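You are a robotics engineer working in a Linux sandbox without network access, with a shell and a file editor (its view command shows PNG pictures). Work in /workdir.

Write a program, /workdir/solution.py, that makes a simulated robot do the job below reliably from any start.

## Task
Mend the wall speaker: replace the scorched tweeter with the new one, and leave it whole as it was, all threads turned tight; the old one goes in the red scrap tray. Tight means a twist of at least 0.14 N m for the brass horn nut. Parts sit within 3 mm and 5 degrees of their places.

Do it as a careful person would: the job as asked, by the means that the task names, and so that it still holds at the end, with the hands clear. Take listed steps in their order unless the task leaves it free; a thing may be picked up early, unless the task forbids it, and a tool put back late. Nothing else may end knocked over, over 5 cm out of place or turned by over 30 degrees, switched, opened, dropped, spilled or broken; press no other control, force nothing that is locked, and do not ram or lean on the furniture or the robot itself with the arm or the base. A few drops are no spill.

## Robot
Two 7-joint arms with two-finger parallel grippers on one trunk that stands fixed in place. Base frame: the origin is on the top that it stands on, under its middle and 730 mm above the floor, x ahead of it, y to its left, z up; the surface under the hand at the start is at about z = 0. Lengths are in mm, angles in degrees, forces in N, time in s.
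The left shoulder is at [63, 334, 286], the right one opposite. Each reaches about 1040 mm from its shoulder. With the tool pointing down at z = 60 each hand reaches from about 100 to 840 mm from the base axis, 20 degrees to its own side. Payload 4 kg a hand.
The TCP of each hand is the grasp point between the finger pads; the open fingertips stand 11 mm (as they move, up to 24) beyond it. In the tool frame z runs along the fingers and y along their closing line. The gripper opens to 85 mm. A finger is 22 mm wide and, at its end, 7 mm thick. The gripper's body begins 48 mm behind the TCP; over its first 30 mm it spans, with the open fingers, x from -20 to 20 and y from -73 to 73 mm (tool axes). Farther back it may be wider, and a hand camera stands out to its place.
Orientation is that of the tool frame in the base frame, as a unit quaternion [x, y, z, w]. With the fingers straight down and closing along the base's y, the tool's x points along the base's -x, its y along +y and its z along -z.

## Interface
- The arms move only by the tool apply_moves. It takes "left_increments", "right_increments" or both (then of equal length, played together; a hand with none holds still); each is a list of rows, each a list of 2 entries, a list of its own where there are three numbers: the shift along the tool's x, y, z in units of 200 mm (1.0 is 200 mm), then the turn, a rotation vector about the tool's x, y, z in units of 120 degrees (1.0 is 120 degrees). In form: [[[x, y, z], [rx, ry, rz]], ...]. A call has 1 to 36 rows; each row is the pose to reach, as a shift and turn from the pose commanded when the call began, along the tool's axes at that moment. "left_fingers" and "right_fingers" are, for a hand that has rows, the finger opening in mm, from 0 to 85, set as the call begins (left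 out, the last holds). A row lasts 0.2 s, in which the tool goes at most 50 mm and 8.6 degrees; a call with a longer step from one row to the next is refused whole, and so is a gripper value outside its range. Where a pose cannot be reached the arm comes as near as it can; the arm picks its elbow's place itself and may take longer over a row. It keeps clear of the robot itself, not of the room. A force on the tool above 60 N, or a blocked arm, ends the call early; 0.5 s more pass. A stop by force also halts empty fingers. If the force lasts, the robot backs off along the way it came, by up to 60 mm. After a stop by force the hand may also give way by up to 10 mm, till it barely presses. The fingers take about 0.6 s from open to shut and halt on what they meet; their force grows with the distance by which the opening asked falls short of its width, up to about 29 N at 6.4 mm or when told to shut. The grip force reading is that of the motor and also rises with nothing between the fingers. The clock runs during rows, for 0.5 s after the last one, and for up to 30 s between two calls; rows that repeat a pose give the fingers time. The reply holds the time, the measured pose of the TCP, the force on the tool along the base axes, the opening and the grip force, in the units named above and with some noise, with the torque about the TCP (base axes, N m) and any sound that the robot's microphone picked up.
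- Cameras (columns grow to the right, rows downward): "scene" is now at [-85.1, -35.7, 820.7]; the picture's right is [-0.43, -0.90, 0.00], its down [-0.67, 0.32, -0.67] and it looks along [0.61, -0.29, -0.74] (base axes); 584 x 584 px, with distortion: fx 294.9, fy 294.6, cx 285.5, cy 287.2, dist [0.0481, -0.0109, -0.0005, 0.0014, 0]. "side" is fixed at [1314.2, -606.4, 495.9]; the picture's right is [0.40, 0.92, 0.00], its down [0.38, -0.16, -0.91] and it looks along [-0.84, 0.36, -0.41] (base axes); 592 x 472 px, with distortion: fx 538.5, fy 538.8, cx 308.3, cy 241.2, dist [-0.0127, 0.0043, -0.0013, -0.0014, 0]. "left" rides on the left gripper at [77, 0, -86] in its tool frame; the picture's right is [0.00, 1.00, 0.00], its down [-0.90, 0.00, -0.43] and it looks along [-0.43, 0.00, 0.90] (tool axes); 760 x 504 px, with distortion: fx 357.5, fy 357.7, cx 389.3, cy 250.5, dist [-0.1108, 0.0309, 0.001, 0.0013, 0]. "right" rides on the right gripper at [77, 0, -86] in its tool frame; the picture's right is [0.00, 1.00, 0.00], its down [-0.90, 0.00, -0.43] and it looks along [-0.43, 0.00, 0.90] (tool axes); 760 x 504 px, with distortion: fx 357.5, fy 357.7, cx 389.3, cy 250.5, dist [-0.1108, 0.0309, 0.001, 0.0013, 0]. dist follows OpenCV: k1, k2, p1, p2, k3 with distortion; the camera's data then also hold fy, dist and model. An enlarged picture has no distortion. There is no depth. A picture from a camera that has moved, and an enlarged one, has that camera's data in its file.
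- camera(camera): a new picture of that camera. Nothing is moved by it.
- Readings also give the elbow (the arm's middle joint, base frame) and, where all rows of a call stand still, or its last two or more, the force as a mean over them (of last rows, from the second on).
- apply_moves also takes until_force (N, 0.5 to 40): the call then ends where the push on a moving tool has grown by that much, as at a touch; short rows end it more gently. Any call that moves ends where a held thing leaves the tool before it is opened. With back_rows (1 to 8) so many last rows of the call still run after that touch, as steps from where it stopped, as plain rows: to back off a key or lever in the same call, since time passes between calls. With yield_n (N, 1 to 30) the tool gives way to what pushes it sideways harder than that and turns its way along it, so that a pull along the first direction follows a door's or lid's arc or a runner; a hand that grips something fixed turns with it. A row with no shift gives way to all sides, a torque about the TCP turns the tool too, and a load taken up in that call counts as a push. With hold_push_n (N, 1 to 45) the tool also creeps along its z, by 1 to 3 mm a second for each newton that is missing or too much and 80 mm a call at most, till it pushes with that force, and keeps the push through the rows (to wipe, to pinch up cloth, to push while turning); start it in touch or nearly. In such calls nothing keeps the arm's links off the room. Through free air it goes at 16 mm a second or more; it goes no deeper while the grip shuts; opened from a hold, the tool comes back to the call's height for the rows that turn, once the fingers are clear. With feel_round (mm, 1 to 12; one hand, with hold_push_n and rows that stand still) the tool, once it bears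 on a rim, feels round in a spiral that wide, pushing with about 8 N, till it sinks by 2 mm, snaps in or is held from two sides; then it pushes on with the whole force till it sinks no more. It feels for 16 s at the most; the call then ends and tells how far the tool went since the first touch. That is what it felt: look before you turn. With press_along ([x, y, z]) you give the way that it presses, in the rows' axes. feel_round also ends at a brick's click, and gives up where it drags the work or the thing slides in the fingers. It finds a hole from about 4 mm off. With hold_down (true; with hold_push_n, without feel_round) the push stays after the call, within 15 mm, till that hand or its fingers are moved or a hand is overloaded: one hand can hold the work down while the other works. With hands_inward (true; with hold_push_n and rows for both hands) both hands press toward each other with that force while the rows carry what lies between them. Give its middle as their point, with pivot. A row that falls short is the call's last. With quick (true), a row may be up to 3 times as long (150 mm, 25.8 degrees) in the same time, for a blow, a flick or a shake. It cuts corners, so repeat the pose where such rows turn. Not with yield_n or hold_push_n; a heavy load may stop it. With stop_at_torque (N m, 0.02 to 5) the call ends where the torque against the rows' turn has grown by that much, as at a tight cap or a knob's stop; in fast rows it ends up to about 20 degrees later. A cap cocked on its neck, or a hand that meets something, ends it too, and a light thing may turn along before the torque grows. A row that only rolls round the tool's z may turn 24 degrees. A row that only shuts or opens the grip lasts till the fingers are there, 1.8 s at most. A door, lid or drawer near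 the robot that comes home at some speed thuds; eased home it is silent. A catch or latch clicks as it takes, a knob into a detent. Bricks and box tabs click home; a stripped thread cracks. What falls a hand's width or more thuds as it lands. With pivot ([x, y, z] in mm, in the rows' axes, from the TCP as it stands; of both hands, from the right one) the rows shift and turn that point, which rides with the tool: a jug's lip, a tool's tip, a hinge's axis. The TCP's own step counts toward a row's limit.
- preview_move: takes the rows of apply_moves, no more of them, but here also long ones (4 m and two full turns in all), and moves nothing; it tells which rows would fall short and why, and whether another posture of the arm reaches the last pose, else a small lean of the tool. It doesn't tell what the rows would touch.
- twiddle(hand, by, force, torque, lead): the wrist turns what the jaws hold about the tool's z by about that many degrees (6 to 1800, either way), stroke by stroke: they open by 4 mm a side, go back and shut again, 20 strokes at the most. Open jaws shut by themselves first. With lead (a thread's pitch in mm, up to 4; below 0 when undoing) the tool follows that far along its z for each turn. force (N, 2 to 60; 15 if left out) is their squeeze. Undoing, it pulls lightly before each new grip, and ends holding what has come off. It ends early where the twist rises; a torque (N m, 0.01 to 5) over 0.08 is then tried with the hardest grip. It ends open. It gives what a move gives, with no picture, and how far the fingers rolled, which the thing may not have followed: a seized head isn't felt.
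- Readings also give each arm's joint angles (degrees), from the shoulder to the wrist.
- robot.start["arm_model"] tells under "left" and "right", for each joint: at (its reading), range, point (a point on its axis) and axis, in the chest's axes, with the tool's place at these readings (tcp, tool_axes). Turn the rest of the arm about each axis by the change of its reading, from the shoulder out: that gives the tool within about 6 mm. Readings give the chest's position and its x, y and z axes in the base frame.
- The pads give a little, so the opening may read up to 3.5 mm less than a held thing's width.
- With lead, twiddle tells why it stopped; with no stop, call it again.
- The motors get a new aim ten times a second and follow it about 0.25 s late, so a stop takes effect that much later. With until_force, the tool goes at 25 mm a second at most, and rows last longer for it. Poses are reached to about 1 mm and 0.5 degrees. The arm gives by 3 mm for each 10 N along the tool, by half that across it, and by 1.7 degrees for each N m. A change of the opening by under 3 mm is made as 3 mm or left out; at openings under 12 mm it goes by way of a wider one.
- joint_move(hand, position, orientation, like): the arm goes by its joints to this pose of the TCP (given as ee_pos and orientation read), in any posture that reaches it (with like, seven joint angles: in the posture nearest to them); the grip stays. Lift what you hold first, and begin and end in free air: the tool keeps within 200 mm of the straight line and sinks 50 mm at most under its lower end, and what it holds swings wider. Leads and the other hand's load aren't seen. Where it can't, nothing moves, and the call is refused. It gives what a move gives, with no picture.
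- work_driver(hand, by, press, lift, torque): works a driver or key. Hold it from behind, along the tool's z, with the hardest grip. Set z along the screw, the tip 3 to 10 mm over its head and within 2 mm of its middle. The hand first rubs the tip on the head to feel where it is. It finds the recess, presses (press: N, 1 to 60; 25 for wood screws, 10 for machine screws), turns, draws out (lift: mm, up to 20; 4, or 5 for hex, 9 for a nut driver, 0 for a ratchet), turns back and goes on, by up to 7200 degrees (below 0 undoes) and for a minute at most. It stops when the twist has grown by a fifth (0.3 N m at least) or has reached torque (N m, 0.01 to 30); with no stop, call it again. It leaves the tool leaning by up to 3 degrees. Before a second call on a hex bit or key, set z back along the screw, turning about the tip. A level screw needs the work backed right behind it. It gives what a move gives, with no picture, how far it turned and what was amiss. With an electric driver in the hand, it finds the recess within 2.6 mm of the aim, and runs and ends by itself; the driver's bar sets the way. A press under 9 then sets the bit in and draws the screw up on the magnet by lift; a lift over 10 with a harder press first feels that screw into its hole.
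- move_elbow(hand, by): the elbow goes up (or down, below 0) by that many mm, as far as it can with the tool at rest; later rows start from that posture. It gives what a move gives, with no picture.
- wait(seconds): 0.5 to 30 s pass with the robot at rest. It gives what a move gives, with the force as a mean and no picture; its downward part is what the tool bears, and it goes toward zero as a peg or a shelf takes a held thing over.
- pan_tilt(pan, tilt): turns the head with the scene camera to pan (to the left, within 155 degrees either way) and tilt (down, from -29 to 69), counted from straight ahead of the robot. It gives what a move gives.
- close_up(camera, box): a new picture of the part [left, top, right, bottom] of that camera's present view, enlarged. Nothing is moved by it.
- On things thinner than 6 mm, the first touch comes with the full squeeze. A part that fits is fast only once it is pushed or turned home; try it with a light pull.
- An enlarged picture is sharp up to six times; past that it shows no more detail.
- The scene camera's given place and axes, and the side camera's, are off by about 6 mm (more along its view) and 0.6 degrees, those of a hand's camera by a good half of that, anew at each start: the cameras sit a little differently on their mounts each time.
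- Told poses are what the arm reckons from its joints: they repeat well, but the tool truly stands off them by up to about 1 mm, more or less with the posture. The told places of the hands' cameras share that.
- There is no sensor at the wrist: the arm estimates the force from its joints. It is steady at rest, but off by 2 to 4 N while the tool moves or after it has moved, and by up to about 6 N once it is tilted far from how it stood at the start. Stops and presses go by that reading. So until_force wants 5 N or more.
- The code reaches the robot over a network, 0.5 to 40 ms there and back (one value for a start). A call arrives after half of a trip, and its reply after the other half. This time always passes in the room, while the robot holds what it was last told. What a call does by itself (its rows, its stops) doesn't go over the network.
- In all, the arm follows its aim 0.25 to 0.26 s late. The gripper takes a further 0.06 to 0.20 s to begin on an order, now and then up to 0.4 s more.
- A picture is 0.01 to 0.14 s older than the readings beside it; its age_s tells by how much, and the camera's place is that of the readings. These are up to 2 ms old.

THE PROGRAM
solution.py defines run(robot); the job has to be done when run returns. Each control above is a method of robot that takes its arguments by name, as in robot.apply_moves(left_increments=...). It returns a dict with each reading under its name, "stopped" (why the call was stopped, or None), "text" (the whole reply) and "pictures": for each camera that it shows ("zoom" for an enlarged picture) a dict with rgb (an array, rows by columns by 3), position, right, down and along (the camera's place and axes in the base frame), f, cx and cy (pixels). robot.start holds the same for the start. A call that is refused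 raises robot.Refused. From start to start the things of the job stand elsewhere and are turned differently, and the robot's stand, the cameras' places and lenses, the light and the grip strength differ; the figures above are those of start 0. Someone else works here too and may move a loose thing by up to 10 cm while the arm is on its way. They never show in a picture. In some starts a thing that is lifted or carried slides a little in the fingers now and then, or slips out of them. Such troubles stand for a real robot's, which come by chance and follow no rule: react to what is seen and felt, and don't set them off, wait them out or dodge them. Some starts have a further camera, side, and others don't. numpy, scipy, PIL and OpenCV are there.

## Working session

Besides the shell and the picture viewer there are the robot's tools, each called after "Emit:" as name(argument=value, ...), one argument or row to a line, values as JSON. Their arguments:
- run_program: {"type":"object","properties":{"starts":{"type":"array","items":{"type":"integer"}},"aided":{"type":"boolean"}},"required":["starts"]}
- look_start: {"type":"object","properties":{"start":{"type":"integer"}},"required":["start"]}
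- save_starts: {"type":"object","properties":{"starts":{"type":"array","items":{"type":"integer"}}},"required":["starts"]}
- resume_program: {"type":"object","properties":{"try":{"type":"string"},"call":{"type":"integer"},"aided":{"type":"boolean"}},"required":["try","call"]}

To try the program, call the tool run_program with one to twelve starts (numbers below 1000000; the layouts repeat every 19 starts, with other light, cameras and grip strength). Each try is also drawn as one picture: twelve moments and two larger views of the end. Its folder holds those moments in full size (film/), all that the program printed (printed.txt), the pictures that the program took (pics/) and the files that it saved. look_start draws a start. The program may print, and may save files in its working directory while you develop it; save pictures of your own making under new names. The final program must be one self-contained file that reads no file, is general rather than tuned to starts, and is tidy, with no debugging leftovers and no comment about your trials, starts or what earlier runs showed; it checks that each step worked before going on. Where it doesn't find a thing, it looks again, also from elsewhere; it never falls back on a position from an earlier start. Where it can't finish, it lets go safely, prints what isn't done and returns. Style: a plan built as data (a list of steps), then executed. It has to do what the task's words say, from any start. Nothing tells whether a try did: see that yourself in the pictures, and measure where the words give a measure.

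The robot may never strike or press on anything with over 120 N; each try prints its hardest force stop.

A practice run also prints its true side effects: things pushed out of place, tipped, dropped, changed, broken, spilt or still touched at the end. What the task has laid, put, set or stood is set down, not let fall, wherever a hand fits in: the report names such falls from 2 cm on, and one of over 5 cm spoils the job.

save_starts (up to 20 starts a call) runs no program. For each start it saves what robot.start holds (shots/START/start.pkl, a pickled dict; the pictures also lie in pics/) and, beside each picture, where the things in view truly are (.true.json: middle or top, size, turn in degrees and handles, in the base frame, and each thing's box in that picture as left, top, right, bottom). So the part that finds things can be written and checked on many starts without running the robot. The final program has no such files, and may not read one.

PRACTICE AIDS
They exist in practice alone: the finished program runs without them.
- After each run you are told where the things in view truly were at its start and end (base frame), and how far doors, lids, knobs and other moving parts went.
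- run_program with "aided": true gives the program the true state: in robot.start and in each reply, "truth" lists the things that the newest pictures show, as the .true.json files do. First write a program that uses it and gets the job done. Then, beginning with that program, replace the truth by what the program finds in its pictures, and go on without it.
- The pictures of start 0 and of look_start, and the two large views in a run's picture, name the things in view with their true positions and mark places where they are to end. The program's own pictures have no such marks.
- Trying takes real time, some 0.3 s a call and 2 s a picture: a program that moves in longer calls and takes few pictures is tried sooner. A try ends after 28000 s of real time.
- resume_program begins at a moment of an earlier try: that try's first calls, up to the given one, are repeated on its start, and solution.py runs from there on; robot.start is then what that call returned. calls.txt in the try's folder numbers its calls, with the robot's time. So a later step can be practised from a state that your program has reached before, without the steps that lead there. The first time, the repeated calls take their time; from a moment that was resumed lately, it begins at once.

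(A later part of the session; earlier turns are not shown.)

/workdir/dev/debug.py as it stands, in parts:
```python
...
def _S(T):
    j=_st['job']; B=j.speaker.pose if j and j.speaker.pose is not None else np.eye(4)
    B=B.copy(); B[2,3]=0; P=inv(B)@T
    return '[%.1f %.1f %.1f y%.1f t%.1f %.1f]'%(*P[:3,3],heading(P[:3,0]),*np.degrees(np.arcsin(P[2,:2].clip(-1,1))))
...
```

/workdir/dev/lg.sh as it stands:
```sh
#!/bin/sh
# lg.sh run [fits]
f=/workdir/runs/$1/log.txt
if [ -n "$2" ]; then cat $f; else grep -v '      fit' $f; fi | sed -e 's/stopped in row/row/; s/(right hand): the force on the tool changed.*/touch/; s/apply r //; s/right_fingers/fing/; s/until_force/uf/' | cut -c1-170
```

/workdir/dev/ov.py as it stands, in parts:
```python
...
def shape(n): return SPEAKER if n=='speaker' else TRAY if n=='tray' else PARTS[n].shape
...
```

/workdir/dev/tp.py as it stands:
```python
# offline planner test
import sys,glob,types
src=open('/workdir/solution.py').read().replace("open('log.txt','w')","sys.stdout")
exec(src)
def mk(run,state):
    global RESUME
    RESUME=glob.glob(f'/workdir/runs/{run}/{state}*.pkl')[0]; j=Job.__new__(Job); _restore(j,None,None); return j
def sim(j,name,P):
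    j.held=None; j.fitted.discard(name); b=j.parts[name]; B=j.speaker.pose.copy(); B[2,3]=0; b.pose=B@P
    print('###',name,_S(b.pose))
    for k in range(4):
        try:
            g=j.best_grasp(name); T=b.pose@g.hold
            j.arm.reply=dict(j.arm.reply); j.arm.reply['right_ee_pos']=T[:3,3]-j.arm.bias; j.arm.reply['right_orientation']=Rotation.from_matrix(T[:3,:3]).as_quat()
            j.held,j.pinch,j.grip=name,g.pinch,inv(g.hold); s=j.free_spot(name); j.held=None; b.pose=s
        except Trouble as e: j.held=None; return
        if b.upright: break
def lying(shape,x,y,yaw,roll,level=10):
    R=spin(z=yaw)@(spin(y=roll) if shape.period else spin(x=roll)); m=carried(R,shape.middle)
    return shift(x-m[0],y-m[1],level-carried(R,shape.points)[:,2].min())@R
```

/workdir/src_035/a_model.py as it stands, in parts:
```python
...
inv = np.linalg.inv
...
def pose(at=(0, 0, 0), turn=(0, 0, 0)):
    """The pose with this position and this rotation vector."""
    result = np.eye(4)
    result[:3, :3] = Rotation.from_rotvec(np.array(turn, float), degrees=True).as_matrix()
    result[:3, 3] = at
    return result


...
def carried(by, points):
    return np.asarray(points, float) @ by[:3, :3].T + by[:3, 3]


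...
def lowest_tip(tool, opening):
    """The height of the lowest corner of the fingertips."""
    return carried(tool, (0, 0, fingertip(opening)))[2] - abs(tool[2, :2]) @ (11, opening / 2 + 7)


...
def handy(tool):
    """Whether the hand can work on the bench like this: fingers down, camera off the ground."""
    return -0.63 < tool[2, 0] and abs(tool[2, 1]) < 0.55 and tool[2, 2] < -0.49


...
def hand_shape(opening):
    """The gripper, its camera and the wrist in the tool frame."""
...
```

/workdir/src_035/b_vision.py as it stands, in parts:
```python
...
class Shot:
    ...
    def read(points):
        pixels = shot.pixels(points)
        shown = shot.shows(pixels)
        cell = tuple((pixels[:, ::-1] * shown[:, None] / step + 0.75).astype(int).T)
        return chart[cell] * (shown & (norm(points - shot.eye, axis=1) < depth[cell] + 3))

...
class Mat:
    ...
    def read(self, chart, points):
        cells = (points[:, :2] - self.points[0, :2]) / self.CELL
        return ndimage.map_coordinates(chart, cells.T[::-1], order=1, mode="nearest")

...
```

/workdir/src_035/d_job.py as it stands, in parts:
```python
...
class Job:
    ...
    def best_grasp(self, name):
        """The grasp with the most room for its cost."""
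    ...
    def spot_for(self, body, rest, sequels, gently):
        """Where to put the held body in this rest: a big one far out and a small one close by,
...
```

Emit:
run_program(
  starts=[128,129,130,131,132,133,134,135,136,137,138,139],
)

```text
start 128: the program ran to its end; ended at 1414 s after 399 calls; force stops 0; side effects: none; picture: runs/036_start128/film.png
truly, at the start (base frame, mm): new tweeter middle [887.0, -575.0, 29.0], turned 136.0 degrees; tweeter spacer ring middle [615.0, -406.0, 88.0], turned 135.0 degrees; horn plate middle [615.0, -406.0, 90.0], turned 135.0 degrees; brass horn nut middle [649.0, -372.0, 110.0], turned 135.0 degrees; brass horn nut middle [581.0, -440.0, 110.0], turned 135.0 degrees; tweeter guard middle [615.0, -406.0, 98.0], turned 135.0 degrees; scorched tweeter middle [615.0, -406.0, 73.0], turned 135.0 degrees; horn scrap top [408.0, -271.0, 14.0], turned 135.0 degrees; speaker leaflet middle [466.0, -595.0, 173.0], turned 135.0 degrees; red scrap tray middle [408.0, -271.0, 25.0], turned 135.0 degrees; repair work board middle [581.0, -479.0, 20.0], turned 135.0 degrees; wall speaker middle [663.0, -454.0, 61.0], turned 135.0 degrees
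truly, at the end (base frame, mm): new tweeter middle [614.0, -406.0, 73.0], turned 120.0 degrees; tweeter spacer ring middle [614.0, -406.0, 88.0], turned 135.0 degrees; horn plate middle [614.0, -408.0, 90.0], turned 135.0 degrees; brass horn nut middle [648.0, -372.0, 110.0], turned 66.0 degrees; brass horn nut middle [580.0, -440.0, 110.0], turned 85.0 degrees; tweeter guard middle [614.0, -406.0, 98.0], turned 135.0 degrees; scorched tweeter middle [411.0, -268.0, 33.0], turned 135.0 degrees; horn scrap top [408.0, -271.0, 14.0], turned 135.0 degrees; wall speaker middle [662.0, -454.0, 61.0], turned 135.0 degrees; speaker leaflet middle [466.0, -595.0, 173.0], turned 135.0 degrees; repair work board middle [581.0, -479.0, 20.0], turned 135.0 degrees; red scrap tray middle [408.0, -271.0, 25.0], turned 135.0 degrees; clip microphone box middle [444.0, 484.0, 16.0], turned 49.0 degrees
practice drop second nut [-0.8 48.5 129.0 y119.2 t0.0 -0.0]
lay aside second nut: practice drop
The speaker is mended.
real s 1022

start 129: the program ran to its end; ended at 1392 s after 408 calls; force stops 0; side effects: none; picture: runs/036_start129/film.png
truly, at the start (base frame, mm): new tweeter middle [874.0, -676.0, 29.0], turned -164.0 degrees; tweeter spacer ring middle [615.0, -406.0, 88.0], turned 135.0 degrees; horn plate middle [615.0, -406.0, 90.0], turned 135.0 degrees; brass horn nut middle [649.0, -372.0, 110.0], turned 135.0 degrees; brass horn nut middle [581.0, -440.0, 110.0], turned 135.0 degrees; tweeter guard middle [615.0, -406.0, 98.0], turned 135.0 degrees; scorched tweeter middle [615.0, -406.0, 73.0], turned 135.0 degrees; horn scrap top [408.0, -271.0, 14.0], turned 135.0 degrees; speaker leaflet middle [466.0, -595.0, 173.0], turned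 135.0 degrees; repair work board middle [581.0, -479.0, 20.0], turned 135.0 degrees; wall speaker middle [663.0, -454.0, 61.0], turned 135.0 degrees; red scrap tray middle [408.0, -271.0, 25.0], turned 135.0 degrees
truly, at the end (base frame, mm): new tweeter middle [615.0, -407.0, 73.0], turned -164.0 degrees; tweeter spacer ring middle [615.0, -405.0, 88.0], turned 135.0 degrees; horn plate middle [614.0, -406.0, 90.0], turned 135.0 degrees; brass horn nut middle [648.0, -372.0, 110.0], turned 10.0 degrees; brass horn nut middle [580.0, -440.0, 110.0], turned 66.0 degrees; tweeter guard middle [614.0, -406.0, 98.0], turned 135.0 degrees; scorched tweeter middle [409.0, -268.0, 33.0], turned 135.0 degrees; horn scrap top [408.0, -271.0, 14.0], turned 135.0 degrees; wall speaker middle [662.0, -454.0, 61.0], turned 135.0 degrees; speaker leaflet middle [466.0, -595.0, 173.0], turned 135.0 degrees; repair work board middle [581.0, -479.0, 20.0], turned 135.0 degrees; red scrap tray middle [408.0, -271.0, 25.0], turned 135.0 degrees
practice drop horn plate [132.1 -79.2 125.9 y-0.0 t-0.0 -0.0]
fit part horn plate: practice drop
The speaker is mended.
real s 1077

start 130: the program ran to its end; ended at 1449 s after 458 calls; force stops 0; side effects: none; picture: runs/036_start130/film.png
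truly, at the start (base frame, mm): new tweeter middle [786.0, -685.0, 29.0], turned 72.0 degrees; tweeter spacer ring middle [615.0, -406.0, 88.0], turned 135.0 degrees; horn plate middle [615.0, -406.0, 90.0], turned 135.0 degrees; brass horn nut middle [649.0, -372.0, 110.0], turned 135.0 degrees; brass horn nut middle [581.0, -440.0, 110.0], turned 135.0 degrees; tweeter guard middle [615.0, -406.0, 98.0], turned 135.0 degrees; scorched tweeter middle [615.0, -406.0, 73.0], turned 135.0 degrees; horn scrap top [408.0, -271.0, 14.0], turned 135.0 degrees; speaker leaflet middle [466.0, -595.0, 173.0], turned 135.0 degrees; repair work board middle [581.0, -479.0, 20.0], turned 135.0 degrees; red scrap tray middle [408.0, -271.0, 25.0], turned 135.0 degrees; wall speaker middle [663.0, -454.0, 61.0], turned 135.0 degrees
truly, at the end (base frame, mm): new tweeter middle [615.0, -406.0, 73.0], turned 71.0 degrees; tweeter spacer ring middle [615.0, -405.0, 88.0], turned -134.0 degrees; horn plate middle [614.0, -408.0, 90.0], turned 135.0 degrees; brass horn nut middle [648.0, -372.0, 110.0], turned 16.0 degrees; brass horn nut middle [580.0, -440.0, 110.0], turned 13.0 degrees; tweeter guard middle [614.0, -406.0, 98.0], turned 135.0 degrees; scorched tweeter middle [408.0, -270.0, 33.0], turned 135.0 degrees; horn scrap top [408.0, -271.0, 14.0], turned 135.0 degrees; wall speaker middle [663.0, -454.0, 61.0], turned 135.0 degrees; speaker leaflet middle [466.0, -595.0, 173.0], turned 135.0 degrees; repair work board middle [581.0, -479.0, 20.0], turned 135.0 degrees; red scrap tray middle [408.0, -271.0, 25.0], turned 135.0 degrees; clip microphone box middle [444.0, 484.0, 16.0], turned 49.0 degrees
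practice drop new tweeter [-93.3 -51.7 156.2 y-95.3 t0.0 -0.3]
bring near new tweeter: practice drop
practice drop new tweeter [55.0 -142.7 59.1 y-0.1 t-0.0 -0.1]
fit part new tweeter: practice drop
practice drop spacer ring [125.5 -21.0 108.9 y-0.1 t-0.0 -0.2]
fit part spacer ring: practice drop
The speaker is mended.
real s 1133

start 131: the program ran to its end; ended at 1493 s after 455 calls; force stops 0; side effects: none; picture: runs/036_start131/film.png
truly, at the start (base frame, mm): new tweeter middle [911.0, -542.0, 29.0], turned 126.0 degrees; tweeter spacer ring middle [650.0, -442.0, 88.0], turned 135.0 degrees; horn plate middle [650.0, -442.0, 90.0], turned 135.0 degrees; brass horn nut middle [684.0, -408.0, 110.0], turned 135.0 degrees; brass horn nut middle [616.0, -476.0, 110.0], turned 135.0 degrees; tweeter guard middle [650.0, -442.0, 98.0], turned 135.0 degrees; scorched tweeter middle [650.0, -442.0, 73.0], turned 135.0 degrees; horn scrap top [443.0, -306.0, 14.0], turned 135.0 degrees; speaker leaflet middle [501.0, -631.0, 173.0], turned 135.0 degrees; repair work board middle [617.0, -515.0, 20.0], turned 135.0 degrees; red scrap tray middle [443.0, -306.0, 25.0], turned 135.0 degrees
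truly, at the end (base frame, mm): new tweeter middle [650.0, -441.0, 73.0], turned 110.0 degrees; tweeter spacer ring middle [650.0, -442.0, 88.0], turned 135.0 degrees; horn plate middle [650.0, -441.0, 90.0], turned 135.0 degrees; brass horn nut middle [684.0, -408.0, 110.0], turned 56.0 degrees; brass horn nut middle [616.0, -476.0, 110.0], turned 68.0 degrees; tweeter guard middle [650.0, -442.0, 98.0], turned 135.0 degrees; scorched tweeter middle [445.0, -305.0, 33.0], turned 140.0 degrees; horn scrap top [443.0, -306.0, 14.0], turned 135.0 degrees; wall speaker middle [698.0, -490.0, 61.0], turned 135.0 degrees; speaker leaflet middle [501.0, -631.0, 173.0], turned 135.0 degrees; repair work board middle [617.0, -515.0, 20.0], turned 135.0 degrees; red scrap tray middle [443.0, -306.0, 25.0], turned 135.0 degrees; clip microphone box middle [479.0, 448.0, 16.0], turned 49.0 degrees; direct box middle [409.0, 505.0, 18.0], turned 42.0 degrees
practice drop guard [0.4 -0.4 94.3 y0.1 t0.0 0.0]
lay aside guard: practice drop
practice drop first nut [2.1 -49.7 133.8 y40.5 t0.3 -0.2]
lay aside first nut: practice drop
practice drop old tweeter [37.8 7.8 100.3 y0.1 t-0.1 0.0]
scrap old tweeter: practice drop
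The speaker is mended.
real s 1120

start 132: the program ran to its end; ended at 3907 s after 1118 calls; force stops 0; side effects: none; picture: runs/036_start132/film.png
truly, at the start (base frame, mm): new tweeter middle [822.0, -671.0, 29.0], turned 153.0 degrees; tweeter spacer ring middle [614.0, -407.0, 88.0], turned 135.0 degrees; horn plate middle [614.0, -407.0, 90.0], turned 135.0 degrees; brass horn nut middle [648.0, -373.0, 110.0], turned 135.0 degrees; brass horn nut middle [581.0, -441.0, 110.0], turned 135.0 degrees; tweeter guard middle [614.0, -407.0, 98.0], turned 135.0 degrees; scorched tweeter middle [614.0, -407.0, 73.0], turned 135.0 degrees; horn scrap top [408.0, -271.0, 14.0], turned 135.0 degrees; speaker leaflet middle [465.0, -595.0, 173.0], turned 135.0 degrees; repair work board middle [581.0, -479.0, 20.0], turned 135.0 degrees; red scrap tray middle [408.0, -271.0, 25.0], turned 135.0 degrees; wall speaker middle [663.0, -455.0, 61.0], turned 135.0 degrees
truly, at the end (base frame, mm): new tweeter middle [622.0, -252.0, 29.0], turned 153.0 degrees; tweeter spacer ring middle [565.0, -270.0, 16.0], turned 162.0 degrees; horn plate middle [551.0, -175.0, 30.0], turned 131.0 degrees; brass horn nut middle [697.0, -323.0, 22.0], turned -1.0 degrees; brass horn nut middle [496.0, -356.0, 22.0], turned 40.0 degrees; tweeter guard middle [467.0, -119.0, 47.0], turned 135.0 degrees; scorched tweeter middle [276.0, -341.0, 29.0], turned -152.0 degrees; horn scrap top [408.0, -271.0, 14.0], turned 135.0 degrees; red scrap tray middle [408.0, -271.0, 25.0], turned 135.0 degrees; speaker leaflet middle [465.0, -595.0, 173.0], turned 135.0 degrees; clip microphone box middle [444.0, 484.0, 16.0], turned 49.0 degrees; repair work board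 middle [581.0, -479.0, 20.0], turned 135.0 degrees
practice drop first nut [-0.9 -48.1 130.0 y27.5 t0.4 -0.0]
lay aside first nut: practice drop
practice drop old tweeter [113.2 22.7 115.9 y0.0 t-0.3 -0.1]
scrap old tweeter: practice drop
scrap old tweeter: the old tweeter does not come to stand
scrap old tweeter: the old tweeter does not come to stand
scrap old tweeter: the old tweeter does not come to stand
scrap old tweeter: the old tweeter does not come to stand
Not done: scrap old tweeter; fit part new tweeter; fit part spacer ring; fit part horn plate; screw on first nut; screw on second nut; fit part guard; withdraw
real s 4015

start 133: the program ran to its end; ended at 1399 s after 398 calls; force stops 0; side effects: none; picture: runs/036_start133/film.png
truly, at the start (base frame, mm): new tweeter middle [801.0, -387.0, 29.0], turned 81.0 degrees; tweeter spacer ring middle [615.0, -406.0, 88.0], turned 135.0 degrees; horn plate middle [615.0, -406.0, 90.0], turned 135.0 degrees; brass horn nut middle [649.0, -372.0, 110.0], turned 135.0 degrees; brass horn nut middle [581.0, -440.0, 110.0], turned 135.0 degrees; tweeter guard middle [615.0, -406.0, 98.0], turned 135.0 degrees; scorched tweeter middle [615.0, -406.0, 73.0], turned 135.0 degrees; horn scrap top [408.0, -271.0, 14.0], turned 135.0 degrees; speaker leaflet middle [466.0, -595.0, 173.0], turned 135.0 degrees; repair work board middle [581.0, -479.0, 20.0], turned 135.0 degrees; wall speaker middle [663.0, -454.0, 61.0], turned 135.0 degrees; red scrap tray middle [408.0, -271.0, 25.0], turned 135.0 degrees
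truly, at the end (base frame, mm): new tweeter middle [614.0, -406.0, 73.0], turned 6.0 degrees; tweeter spacer ring middle [614.0, -406.0, 88.0], turned 135.0 degrees; horn plate middle [614.0, -405.0, 90.0], turned 135.0 degrees; brass horn nut middle [648.0, -372.0, 110.0], turned 88.0 degrees; brass horn nut middle [580.0, -440.0, 110.0], turned 67.0 degrees; tweeter guard middle [614.0, -406.0, 98.0], turned 135.0 degrees; scorched tweeter middle [410.0, -270.0, 33.0], turned 135.0 degrees; horn scrap top [408.0, -271.0, 14.0], turned 135.0 degrees; wall speaker middle [662.0, -454.0, 61.0], turned 135.0 degrees; speaker leaflet middle [466.0, -595.0, 173.0], turned 135.0 degrees; repair work board middle [581.0, -479.0, 20.0], turned 135.0 degrees; red scrap tray middle [408.0, -271.0, 25.0], turned 135.0 degrees; clip microphone box middle [444.0, 484.0, 16.0], turned 49.0 degrees
practice drop first nut [1.7 -48.6 134.2 y68.6 t0.3 -0.3]
lay aside first nut: practice drop
The speaker is mended.
real s 1016

start 134: the program ran to its end; ended at 1461 s after 445 calls; force stops 0; side effects: none; picture: runs/036_start134/film.png
truly, at the start (base frame, mm): new tweeter middle [898.0, -623.0, 29.0], turned -169.0 degrees; tweeter spacer ring middle [615.0, -406.0, 88.0], turned 135.0 degrees; horn plate middle [615.0, -406.0, 90.0], turned 135.0 degrees; brass horn nut middle [649.0, -372.0, 110.0], turned 135.0 degrees; brass horn nut middle [581.0, -440.0, 110.0], turned 135.0 degrees; tweeter guard middle [615.0, -406.0, 98.0], turned 135.0 degrees; scorched tweeter middle [615.0, -406.0, 73.0], turned 135.0 degrees; horn scrap top [408.0, -271.0, 14.0], turned 135.0 degrees; speaker leaflet middle [466.0, -595.0, 173.0], turned 135.0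 degrees; red scrap tray middle [408.0, -271.0, 25.0], turned 135.0 degrees; repair work board middle [581.0, -479.0, 20.0], turned 135.0 degrees; wall speaker middle [663.0, -454.0, 61.0], turned 135.0 degrees
truly, at the end (base frame, mm): new tweeter middle [614.0, -407.0, 73.0], turned -169.0 degrees; tweeter spacer ring middle [615.0, -407.0, 88.0], turned 153.0 degrees; horn plate middle [613.0, -408.0, 90.0], turned 135.0 degrees; brass horn nut middle [647.0, -372.0, 110.0], turned 67.0 degrees; brass horn nut middle [580.0, -441.0, 110.0], turned 21.0 degrees; tweeter guard middle [613.0, -406.0, 98.0], turned 135.0 degrees; scorched tweeter middle [410.0, -271.0, 33.0], turned 135.0 degrees; horn scrap top [408.0, -271.0, 14.0], turned 135.0 degrees; wall speaker middle [662.0, -454.0, 61.0], turned 135.0 degrees; speaker leaflet middle [466.0, -595.0, 173.0], turned 135.0 degrees; repair work board middle [581.0, -479.0, 20.0], turned 135.0 degrees; red scrap tray middle [408.0, -271.0, 25.0], turned 135.0 degrees; clip microphone box middle [444.0, 484.0, 16.0], turned 49.0 degrees
practice drop new tweeter [-347.1 -46.0 99.1 y-60.2 t0.0 0.2]
bring near new tweeter: practice drop
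practice drop horn plate [144.6 -84.9 131.5 y-0.1 t0.1 0.0]
lay aside horn plate: practice drop
practice drop spacer ring [172.3 -126.3 130.4 y-27.3 t0.2 -0.1]
lay aside spacer ring: practice drop
The speaker is mended.
real s 1176

start 135: the simulator could not run this start; take another

start 136: the program ran to its end; ended at 1382 s after 400 calls; force stops 0; side effects: none; picture: runs/036_start136/film.png
truly, at the start (base frame, mm): new tweeter middle [765.0, -603.0, 29.0], turned 23.0 degrees; tweeter spacer ring middle [615.0, -406.0, 88.0], turned 135.0 degrees; horn plate middle [615.0, -406.0, 90.0], turned 135.0 degrees; brass horn nut middle [649.0, -372.0, 110.0], turned 135.0 degrees; brass horn nut middle [581.0, -440.0, 110.0], turned 135.0 degrees; tweeter guard middle [615.0, -406.0, 98.0], turned 135.0 degrees; scorched tweeter middle [615.0, -406.0, 73.0], turned 135.0 degrees; horn scrap top [408.0, -271.0, 14.0], turned 135.0 degrees; speaker leaflet middle [466.0, -595.0, 173.0], turned 135.0 degrees; repair work board middle [581.0, -479.0, 20.0], turned 135.0 degrees; red scrap tray middle [408.0, -271.0, 25.0], turned 135.0 degrees; wall speaker middle [663.0, -454.0, 61.0], turned 135.0 degrees
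truly, at the end (base frame, mm): new tweeter middle [615.0, -406.0, 73.0], turned 9.0 degrees; tweeter spacer ring middle [615.0, -407.0, 88.0], turned 135.0 degrees; horn plate middle [614.0, -407.0, 90.0], turned 135.0 degrees; brass horn nut middle [648.0, -372.0, 110.0], turned 68.0 degrees; brass horn nut middle [580.0, -440.0, 110.0], turned 66.0 degrees; tweeter guard middle [614.0, -406.0, 98.0], turned 135.0 degrees; scorched tweeter middle [410.0, -270.0, 33.0], turned 135.0 degrees; horn scrap top [408.0, -271.0, 14.0], turned 135.0 degrees; wall speaker middle [662.0, -454.0, 61.0], turned 135.0 degrees; speaker leaflet middle [466.0, -595.0, 173.0], turned 135.0 degrees; repair work board middle [581.0, -479.0, 20.0], turned 135.0 degrees; red scrap tray middle [408.0, -271.0, 25.0], turned 135.0 degrees; clip microphone box middle [444.0, 484.0, 16.0], turned 49.0 degrees
practice drop horn plate [82.1 -49.6 132.0 y-0.2 t-0.2 -0.0]
lay aside horn plate: practice drop
The speaker is mended.
real s 1024

start 137: the simulator could not run this start; take another

start 138: the program ran to its end; ended at 3305 s after 1140 calls; force stops 0; side effects: none; picture: runs/036_start138/film.png
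truly, at the start (base frame, mm): new tweeter middle [754.0, -341.0, 29.0], turned -160.0 degrees; tweeter spacer ring middle [614.0, -407.0, 88.0], turned 135.0 degrees; horn plate middle [614.0, -407.0, 90.0], turned 135.0 degrees; brass horn nut middle [648.0, -373.0, 110.0], turned 135.0 degrees; brass horn nut middle [581.0, -441.0, 110.0], turned 135.0 degrees; tweeter guard middle [614.0, -407.0, 98.0], turned 135.0 degrees; scorched tweeter middle [614.0, -407.0, 73.0], turned 135.0 degrees; horn scrap top [408.0, -271.0, 14.0], turned 135.0 degrees; speaker leaflet middle [465.0, -589.0, 173.0], turned 135.0 degrees; repair work board middle [581.0, -479.0, 20.0], turned 135.0 degrees; wall speaker middle [663.0, -455.0, 61.0], turned 135.0 degrees; red scrap tray middle [408.0, -271.0, 25.0], turned 135.0 degrees
truly, at the end (base frame, mm): new tweeter middle [671.0, -259.0, 29.0], turned -175.0 degrees; tweeter spacer ring middle [531.0, -287.0, 16.0], turned 135.0 degrees; horn plate middle [567.0, -160.0, 30.0], turned -135.0 degrees; brass horn nut middle [706.0, -329.0, 22.0], turned 96.0 degrees; brass horn nut middle [489.0, -364.0, 22.0], turned 41.0 degrees; tweeter guard middle [468.0, -119.0, 47.0], turned 135.0 degrees; scorched tweeter middle [317.0, -305.0, 36.0], turned 116.0 degrees; horn scrap top [409.0, -272.0, 14.0], turned 135.0 degrees; red scrap tray middle [409.0, -272.0, 25.0], turned 135.0 degrees; speaker leaflet middle [465.0, -589.0, 173.0], turned 135.0 degrees; clip microphone box middle [444.0, 484.0, 16.0], turned 49.0 degrees
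practice drop first nut [-10.2 -119.3 50.8 y-0.1 t-0.1 -0.2]
lay aside first nut: practice drop
practice drop horn plate [100.6 -57.9 132.6 y0.0 t-0.2 0.1]
lay aside horn plate: practice drop
practice drop old tweeter [244.1 47.8 107.6 y-0.4 t0.2 0.1]
scrap old tweeter: practice drop
scrap old tweeter: the old tweeter does not come to stand
scrap old tweeter: the old tweeter does not come to stand
scrap old tweeter: the old tweeter does not come to stand
scrap old tweeter: the old tweeter does not come to stand
Not done: scrap old tweeter; fit part new tweeter; fit part spacer ring; fit part horn plate; screw on first nut; screw on second nut; fit part guard; withdraw
real s 3297

start 139: the program ran to its end; ended at 1415 s after 427 calls; force stops 0; side effects: none; picture: runs/036_start139/film.png
truly, at the start (base frame, mm): new tweeter middle [926.0, -560.0, 29.0], turned 151.0 degrees; tweeter spacer ring middle [615.0, -406.0, 88.0], turned 135.0 degrees; horn plate middle [615.0, -406.0, 90.0], turned 135.0 degrees; brass horn nut middle [649.0, -372.0, 110.0], turned 135.0 degrees; brass horn nut middle [581.0, -440.0, 110.0], turned 135.0 degrees; tweeter guard middle [615.0, -406.0, 98.0], turned 135.0 degrees; scorched tweeter middle [615.0, -406.0, 73.0], turned 135.0 degrees; horn scrap top [408.0, -271.0, 14.0], turned 135.0 degrees; speaker leaflet middle [466.0, -595.0, 173.0], turned 135.0 degrees; repair work board middle [581.0, -479.0, 20.0], turned 135.0 degrees; red scrap tray middle [408.0, -271.0, 25.0], turned 135.0 degrees; wall speaker middle [663.0, -454.0, 61.0], turned 135.0 degrees
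truly, at the end (base frame, mm): new tweeter middle [614.0, -406.0, 73.0], turned 154.0 degrees; tweeter spacer ring middle [615.0, -406.0, 88.0], turned -158.0 degrees; horn plate middle [615.0, -406.0, 90.0], turned 135.0 degrees; brass horn nut middle [648.0, -372.0, 110.0], turned 13.0 degrees; brass horn nut middle [580.0, -440.0, 110.0], turned 67.0 degrees; tweeter guard middle [614.0, -406.0, 98.0], turned 135.0 degrees; scorched tweeter middle [410.0, -270.0, 33.0], turned 135.0 degrees; horn scrap top [408.0, -271.0, 14.0], turned 135.0 degrees; wall speaker middle [662.0, -454.0, 61.0], turned 135.0 degrees; speaker leaflet middle [466.0, -595.0, 173.0], turned 135.0 degrees; repair work board middle [581.0, -479.0, 20.0], turned 135.0 degrees; red scrap tray middle [408.0, -271.0, 25.0], turned 135.0 degrees; clip microphone box middle [444.0, 484.0, 16.0], turned 49.0 degrees
practice drop spacer ring [99.5 -17.2 119.1 y62.1 t-0.0 -0.3]
lay aside spacer ring: practice drop
practice drop horn plate [151.0 -86.9 124.3 y-0.1 t0.0 0.0]
fit part horn plate: practice drop
The speaker is mended.
real s 1052
```

```bash
cd /workdir; for r in 132 138; do sh dev/lg.sh 036_start$r | awk '/PRACTICE DROP old/,0' | grep -e found -e pinch -e tool -e '^!' -e '  grip' | cut -c1-130 | awk '!/  grip/ || p!=$0 {print} {p=$0}' | head -32; echo; done
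```

```text
!  scrap Trouble('practice drop')
      found [159.7 -35.3 29.6 y50.6 t-4.4 3.0] tilt 175 low 10.1 cpu 22.6
      pinch 0 [163.2 -40.7 37.1 y-61.9 t-30.5 3.1] 76 cpu 0.5
     grip [-13.03  -0.44  -4.47] lean 145.8 seen [-13.03  -0.44  -4.47]
      [283.6 196.8 48.0 y30.0 t0.0 0.0] tool [287.6 189.6 37.0 y-59.1 t-34.2 -1.2] cpu 2.0
     grip [-13.03  -0.44  -4.47] lean 145.8 seen [-13.03  -0.44  -4.47]
      found [285.5 195.8 30.2 y-53.8 t-1.7 -2.7] tilt 177 low 10.9 cpu 64.3
      pinch 0 [288.3 190.2 37.5 y-58.5 t-32.0 -2.5] 76 cpu 0.2
     grip [-10.85  -0.03  -7.1 ] lean 149.8 seen [-10.1   -0.11  -8.2 ]
      [269.4 182.8 48.0 y30.0 t0.0 0.0] tool [272.3 177.7 36.4 y-59.9 t-30.2 -0.1] cpu 1.7
     grip [-10.85  -0.03  -7.1 ] lean 149.8 seen [-10.1   -0.11  -8.2 ]
      found [270.0 182.0 31.5 y153.1 t-4.5 -2.1] tilt 175 low 12.0 cpu 76.9
      pinch 0 [273.1 176.4 39.0 y-59.4 t-30.1 -0.7] 76 cpu 0.1
     grip [-12.45  -0.05  -6.07] lean 145.2 seen [-12.91  -0.12  -4.67]
      [283.6 196.8 48.0 y30.0 t0.0 0.0] tool [287.0 191.0 35.9 y-60.3 t-34.8 -0.1] cpu 1.6
     grip [-12.45  -0.05  -6.07] lean 145.2 seen [-12.91  -0.12  -4.67]
      found [284.2 196.2 31.2 y14.5 t1.2 -2.4] tilt 177 low 12.0 cpu 64.1
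      pinch 0 [287.2 190.6 38.5 y-58.9 t-32.0 -1.8] 76 cpu 0.2
     grip [-11.22   0.    -6.63] lean 149.9 seen [-11.5    0.02  -5.91]
      [269.4 182.8 48.0 y30.0 t0.0 0.0] tool [272.6 177.2 36.6 y-59.8 t-30.1 0.0] cpu 1.6
     grip [-11.22   0.    -6.63] lean 149.9 seen [-11.5    0.02  -5.91]
      found [270.3 184.3 30.3 y-75.1 t3.9 -0.9] tilt 176 low 10.9 cpu 60.4
      pinch 0 [273.5 178.7 37.7 y-60.0 t-31.0 0.1] 76 cpu 0.2
     grip [-12.42  -0.03  -5.79] lean 145.3 seen [-13.33  -0.11  -4.87]
      [283.6 196.8 48.0 y30.0 t0.0 0.0] tool [287.1 190.8 36.2 y-60.2 t-34.7 -0.1] cpu 1.6
     grip [-12.42  -0.03  -5.79] lean 145.3 seen [-13.33  -0.11  -4.87]
      found [285.2 194.7 29.7 y97.8 t2.2 1.1] tilt 178 low 10.5 cpu 69.1
      pinch 0 [288.2 189.1 37.1 y-58.9 t-31.6 -1.9] 76 cpu 0.2
     grip [-11.06   0.07  -7.41] lean 149.7 seen [-11.06   0.07  -7.41]
      [269.4 182.8 48.0 y30.0 t0.0 0.0] tool [272.4 177.8 36.0 y-60.0 t-30.3 0.2] cpu 2.0
     grip [-11.06   0.07  -7.41] lean 149.7 seen [-11.06   0.07  -7.41]
      found [271.7 180.6 30.1 y-42.7 t-0.2 -4.1] tilt 176 low 10.7 cpu 67.1

!  put Trouble('practice drop')
!  scrap Trouble('practice drop')
      found [203.2 46.9 39.9 y-89.9 t0.4 87.3] tilt 93 low 13.7 cpu 23.5
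      pinch 0 [193.6 46.8 50.0 y-179.9 t-32.6 0.0] 59 cpu 0.3
     grip [-18.91   0.09  23.33] lean 60.0 seen [-18.91   0.09  23.33]
      [269.2 173.6 35.8 y0.0 t0.0 90.0] tool [269.1 145.6 46.6 y-90.1 t-30.0 -0.3] cpu 3.7
     grip [-18.91   0.09  23.33] lean 60.0 seen [-18.91   0.09  23.33]
      found [269.3 151.0 36.8 y0.1 t0.4 86.5] tilt 94 low 10.5 cpu 56.0
      pinch 0 [269.3 141.4 46.7 y-89.9 t-33.5 -0.0] 76 cpu 0.1
     grip [-19.19   0.91  23.14] lean 59.8 seen [-19.19   0.91  23.14]
      [283.3 159.4 35.8 y0.0 t0.0 90.0] tool [283.5 131.2 46.2 y-91.9 t-30.2 0.3] cpu 3.3
     grip [-19.19   0.91  23.14] lean 59.8 seen [-19.19   0.91  23.14]
      found [286.1 139.5 35.3 y-179.0 t38.1 -51.7] tilt 93 low 9.0 cpu 182.7
      pinch 0 [285.8 129.8 45.3 y-91.7 t-33.4 -0.0] 76 cpu 0.1
     grip [-18.64   0.    23.33] lean 60.0 seen [-18.64   0.    23.33]
      [283.3 159.4 35.8 y0.0 t0.0 90.0] tool [283.3 131.6 46.7 y-89.9 t-30.0 -0.1] cpu 4.0
     grip [-18.64   0.    23.33] lean 60.0 seen [-18.64   0.    23.33]
      found [283.5 137.3 34.9 y6.6 t-59.1 30.7] tilt 93 low 8.7 cpu 51.9
      pinch 0 [283.6 127.7 44.8 y-89.0 t-33.4 0.0] 76 cpu 0.2
     grip [-19.64   0.04  23.25] lean 60.2 seen [-19.64   0.04  23.25]
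      [283.3 159.4 35.8 y0.0 t0.0 90.0] tool [283.3 130.9 46.2 y-90.1 t-29.8 -0.1] cpu 4.0
     grip [-19.64   0.04  23.25] lean 60.2 seen [-19.64   0.04  23.25]
      found [283.6 136.6 35.6 y0.5 t0.9 86.4] tilt 93 low 9.3 cpu 40.1
      pinch 0 [283.7 126.9 45.5 y-89.4 t-33.5 -0.0] 76 cpu 0.2
     grip [-19.7   -0.15  23.21] lean 60.2 seen [-19.7   -0.15  23.21]
      [283.3 159.4 35.8 y0.0 t0.0 90.0] tool [283.4 130.8 46.1 y-89.6 t-29.8 -0.0] cpu 4.0
     grip [-19.7   -0.15  23.21] lean 60.2 seen [-19.7   -0.15  23.21]
      found [283.7 136.8 35.1 y170.8 t-71.1 -18.6] tilt 93 low 8.8 cpu 49.4
      pinch 0 [283.8 127.1 45.0 y-89.5 t-33.3 -0.0] 76 cpu 0.2
     grip [-18.96   0.01  23.38] lean 59.9 seen [-18.96   0.01  23.38]
      [283.3 159.4 35.8 y0.0 t0.0 90.0] tool [283.3 131.3 46.5 y-90.0 t-30.1 -0.1] cpu 3.8
     grip [-18.96   0.01  23.38] lean 59.9 seen [-18.96   0.01  23.38]
```

```bash
cd /workdir; ls runs/036_start138/*_08_* | head -5;  cat > /tmp/t3.py <<'X'
exec(open('/workdir/dev/tp.py').read())
import os
for run,P in (('036_start138',lambda s:lying(s,269,151,0,87)),('036_start132',lambda s:lying(s,159.7,-35.3,30,180))):
    f=sorted(glob.glob(f'runs/{run}/srch_08*'))[0]; j=mk(run,os.path.basename(f)[:-4])
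    name='old tweeter'; b=j.parts[name]; B=j.speaker.pose.copy(); B[2,3]=0; b.pose=B@P(b.shape); j.held=None
    print({n:_S(x.pose) for n,x in j.parts.items()})
    g=j.best_grasp(name); T=b.pose@g.hold
    for rest in b.shape.rests:
        t=rest@g.hold; print(handy(t),t[2,:3],lowest_tip(t,52),'hand low',carried(t,hand_shape(66).points)[:,2].min())
    j.arm.reply=dict(j.arm.reply); j.arm.reply['right_ee_pos']=T[:3,3]-j.arm.bias; j.arm.reply['right_orientation']=Rotation.from_matrix(T[:3,:3]).as_quat()
    j.held,j.pinch,j.grip=name,g.pinch,inv(g.hold)
    for rest in b.shape.rests:
        if handy(rest@g.hold):
            s=j.spot_for(b,rest,[],False); print(s is not None and (_S(s),_S(s@g.hold)))
X
python /tmp/t3.py
```

```text
runs/036_start138/rec_08_c259.pkl
runs/036_start138/rec_08_c499.pkl
runs/036_start138/rec_08_c683.pkl
runs/036_start138/rec_08_c899.pkl
runs/036_start138/srch_08_c1013.pkl
{'guard': '[305.8 -100.7 10.0 y-0.0 t0.0 0.0]', 'first nut': '[-10.0 -119.4 10.0 y-0.0 t0.0 0.0]', 'second nut': '[118.8 58.2 10.0 y-0.0 t0.0 0.0]', 'horn plate': '[207.0 -140.7 10.0 y-89.9 t0.0 0.0]', 'spacer ring': '[142.6 -25.4 10.0 y-0.0 t0.0 0.0]', 'old tweeter': '[269.0 170.0 34.9 y0.0 t0.0 87.0]', 'new tweeter': '[63.8 -143.9 10.0 y-0.1 t0.0 0.0]'}
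> best_grasp old tweeter
      pinch 0 [271.7 142.5 46.5 y-98.3 t-25.9 15.0] 76 cpu 0.2
True [ 0.87  0.   -0.5 ] 8.973720558371124 hand low 10.459948932073548
True [-0.5  -0.   -0.87] 14.237822173508938 hand low 16.812045228411996
False [0.5  0.   0.87] 26.362177826491045 hand low -289.49731684415787
False [-0.87 -0.    0.5 ] 9.973720558371205 hand low -187.97630098394708
False
('[259.9 199.3 35.8 y30.0 t0.0 90.0]', '[273.9 175.0 46.3 y-60.0 t-30.0 -0.0]')
{'guard': '[306.2 -100.2 10.0 y0.1 t0.0 0.0]', 'first nut': '[-0.4 -117.1 10.0 y0.0 t0.0 0.0]', 'second nut': '[119.4 47.9 10.0 y0.0 t0.0 0.0]', 'horn plate': '[202.0 -114.7 10.0 y-0.1 t0.0 0.0]', 'spacer ring': '[143.9 -25.8 10.0 y-0.0 t0.0 0.0]', 'old tweeter': '[159.7 -35.3 48.0 y30.0 t0.0 0.0]', 'new tweeter': '[103.1 -114.3 10.0 y-60.0 t0.0 0.0]'}
> best_grasp old tweeter
      pinch 0 [160.3 -35.9 39.5 y-45.0 t-30.0 -0.0] 59 cpu 1.7
False [0.5  0.   0.87] 19.56217782649107 hand low -296.29731684415793
True [ 0.87 -0.   -0.5 ] 7.577568135664551 hand low 9.063796509366973
False [-0.87  0.    0.5 ] 24.96987298107778 hand low -172.9801485612405
True [-0.5  -0.   -0.87] 7.43782217350892 hand low 10.012045228411981
False
('[283.5 168.6 48.0 y30.0 t0.0 0.0]', '[283.9 167.8 39.5 y-60.0 t-30.0 -0.0]')
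```

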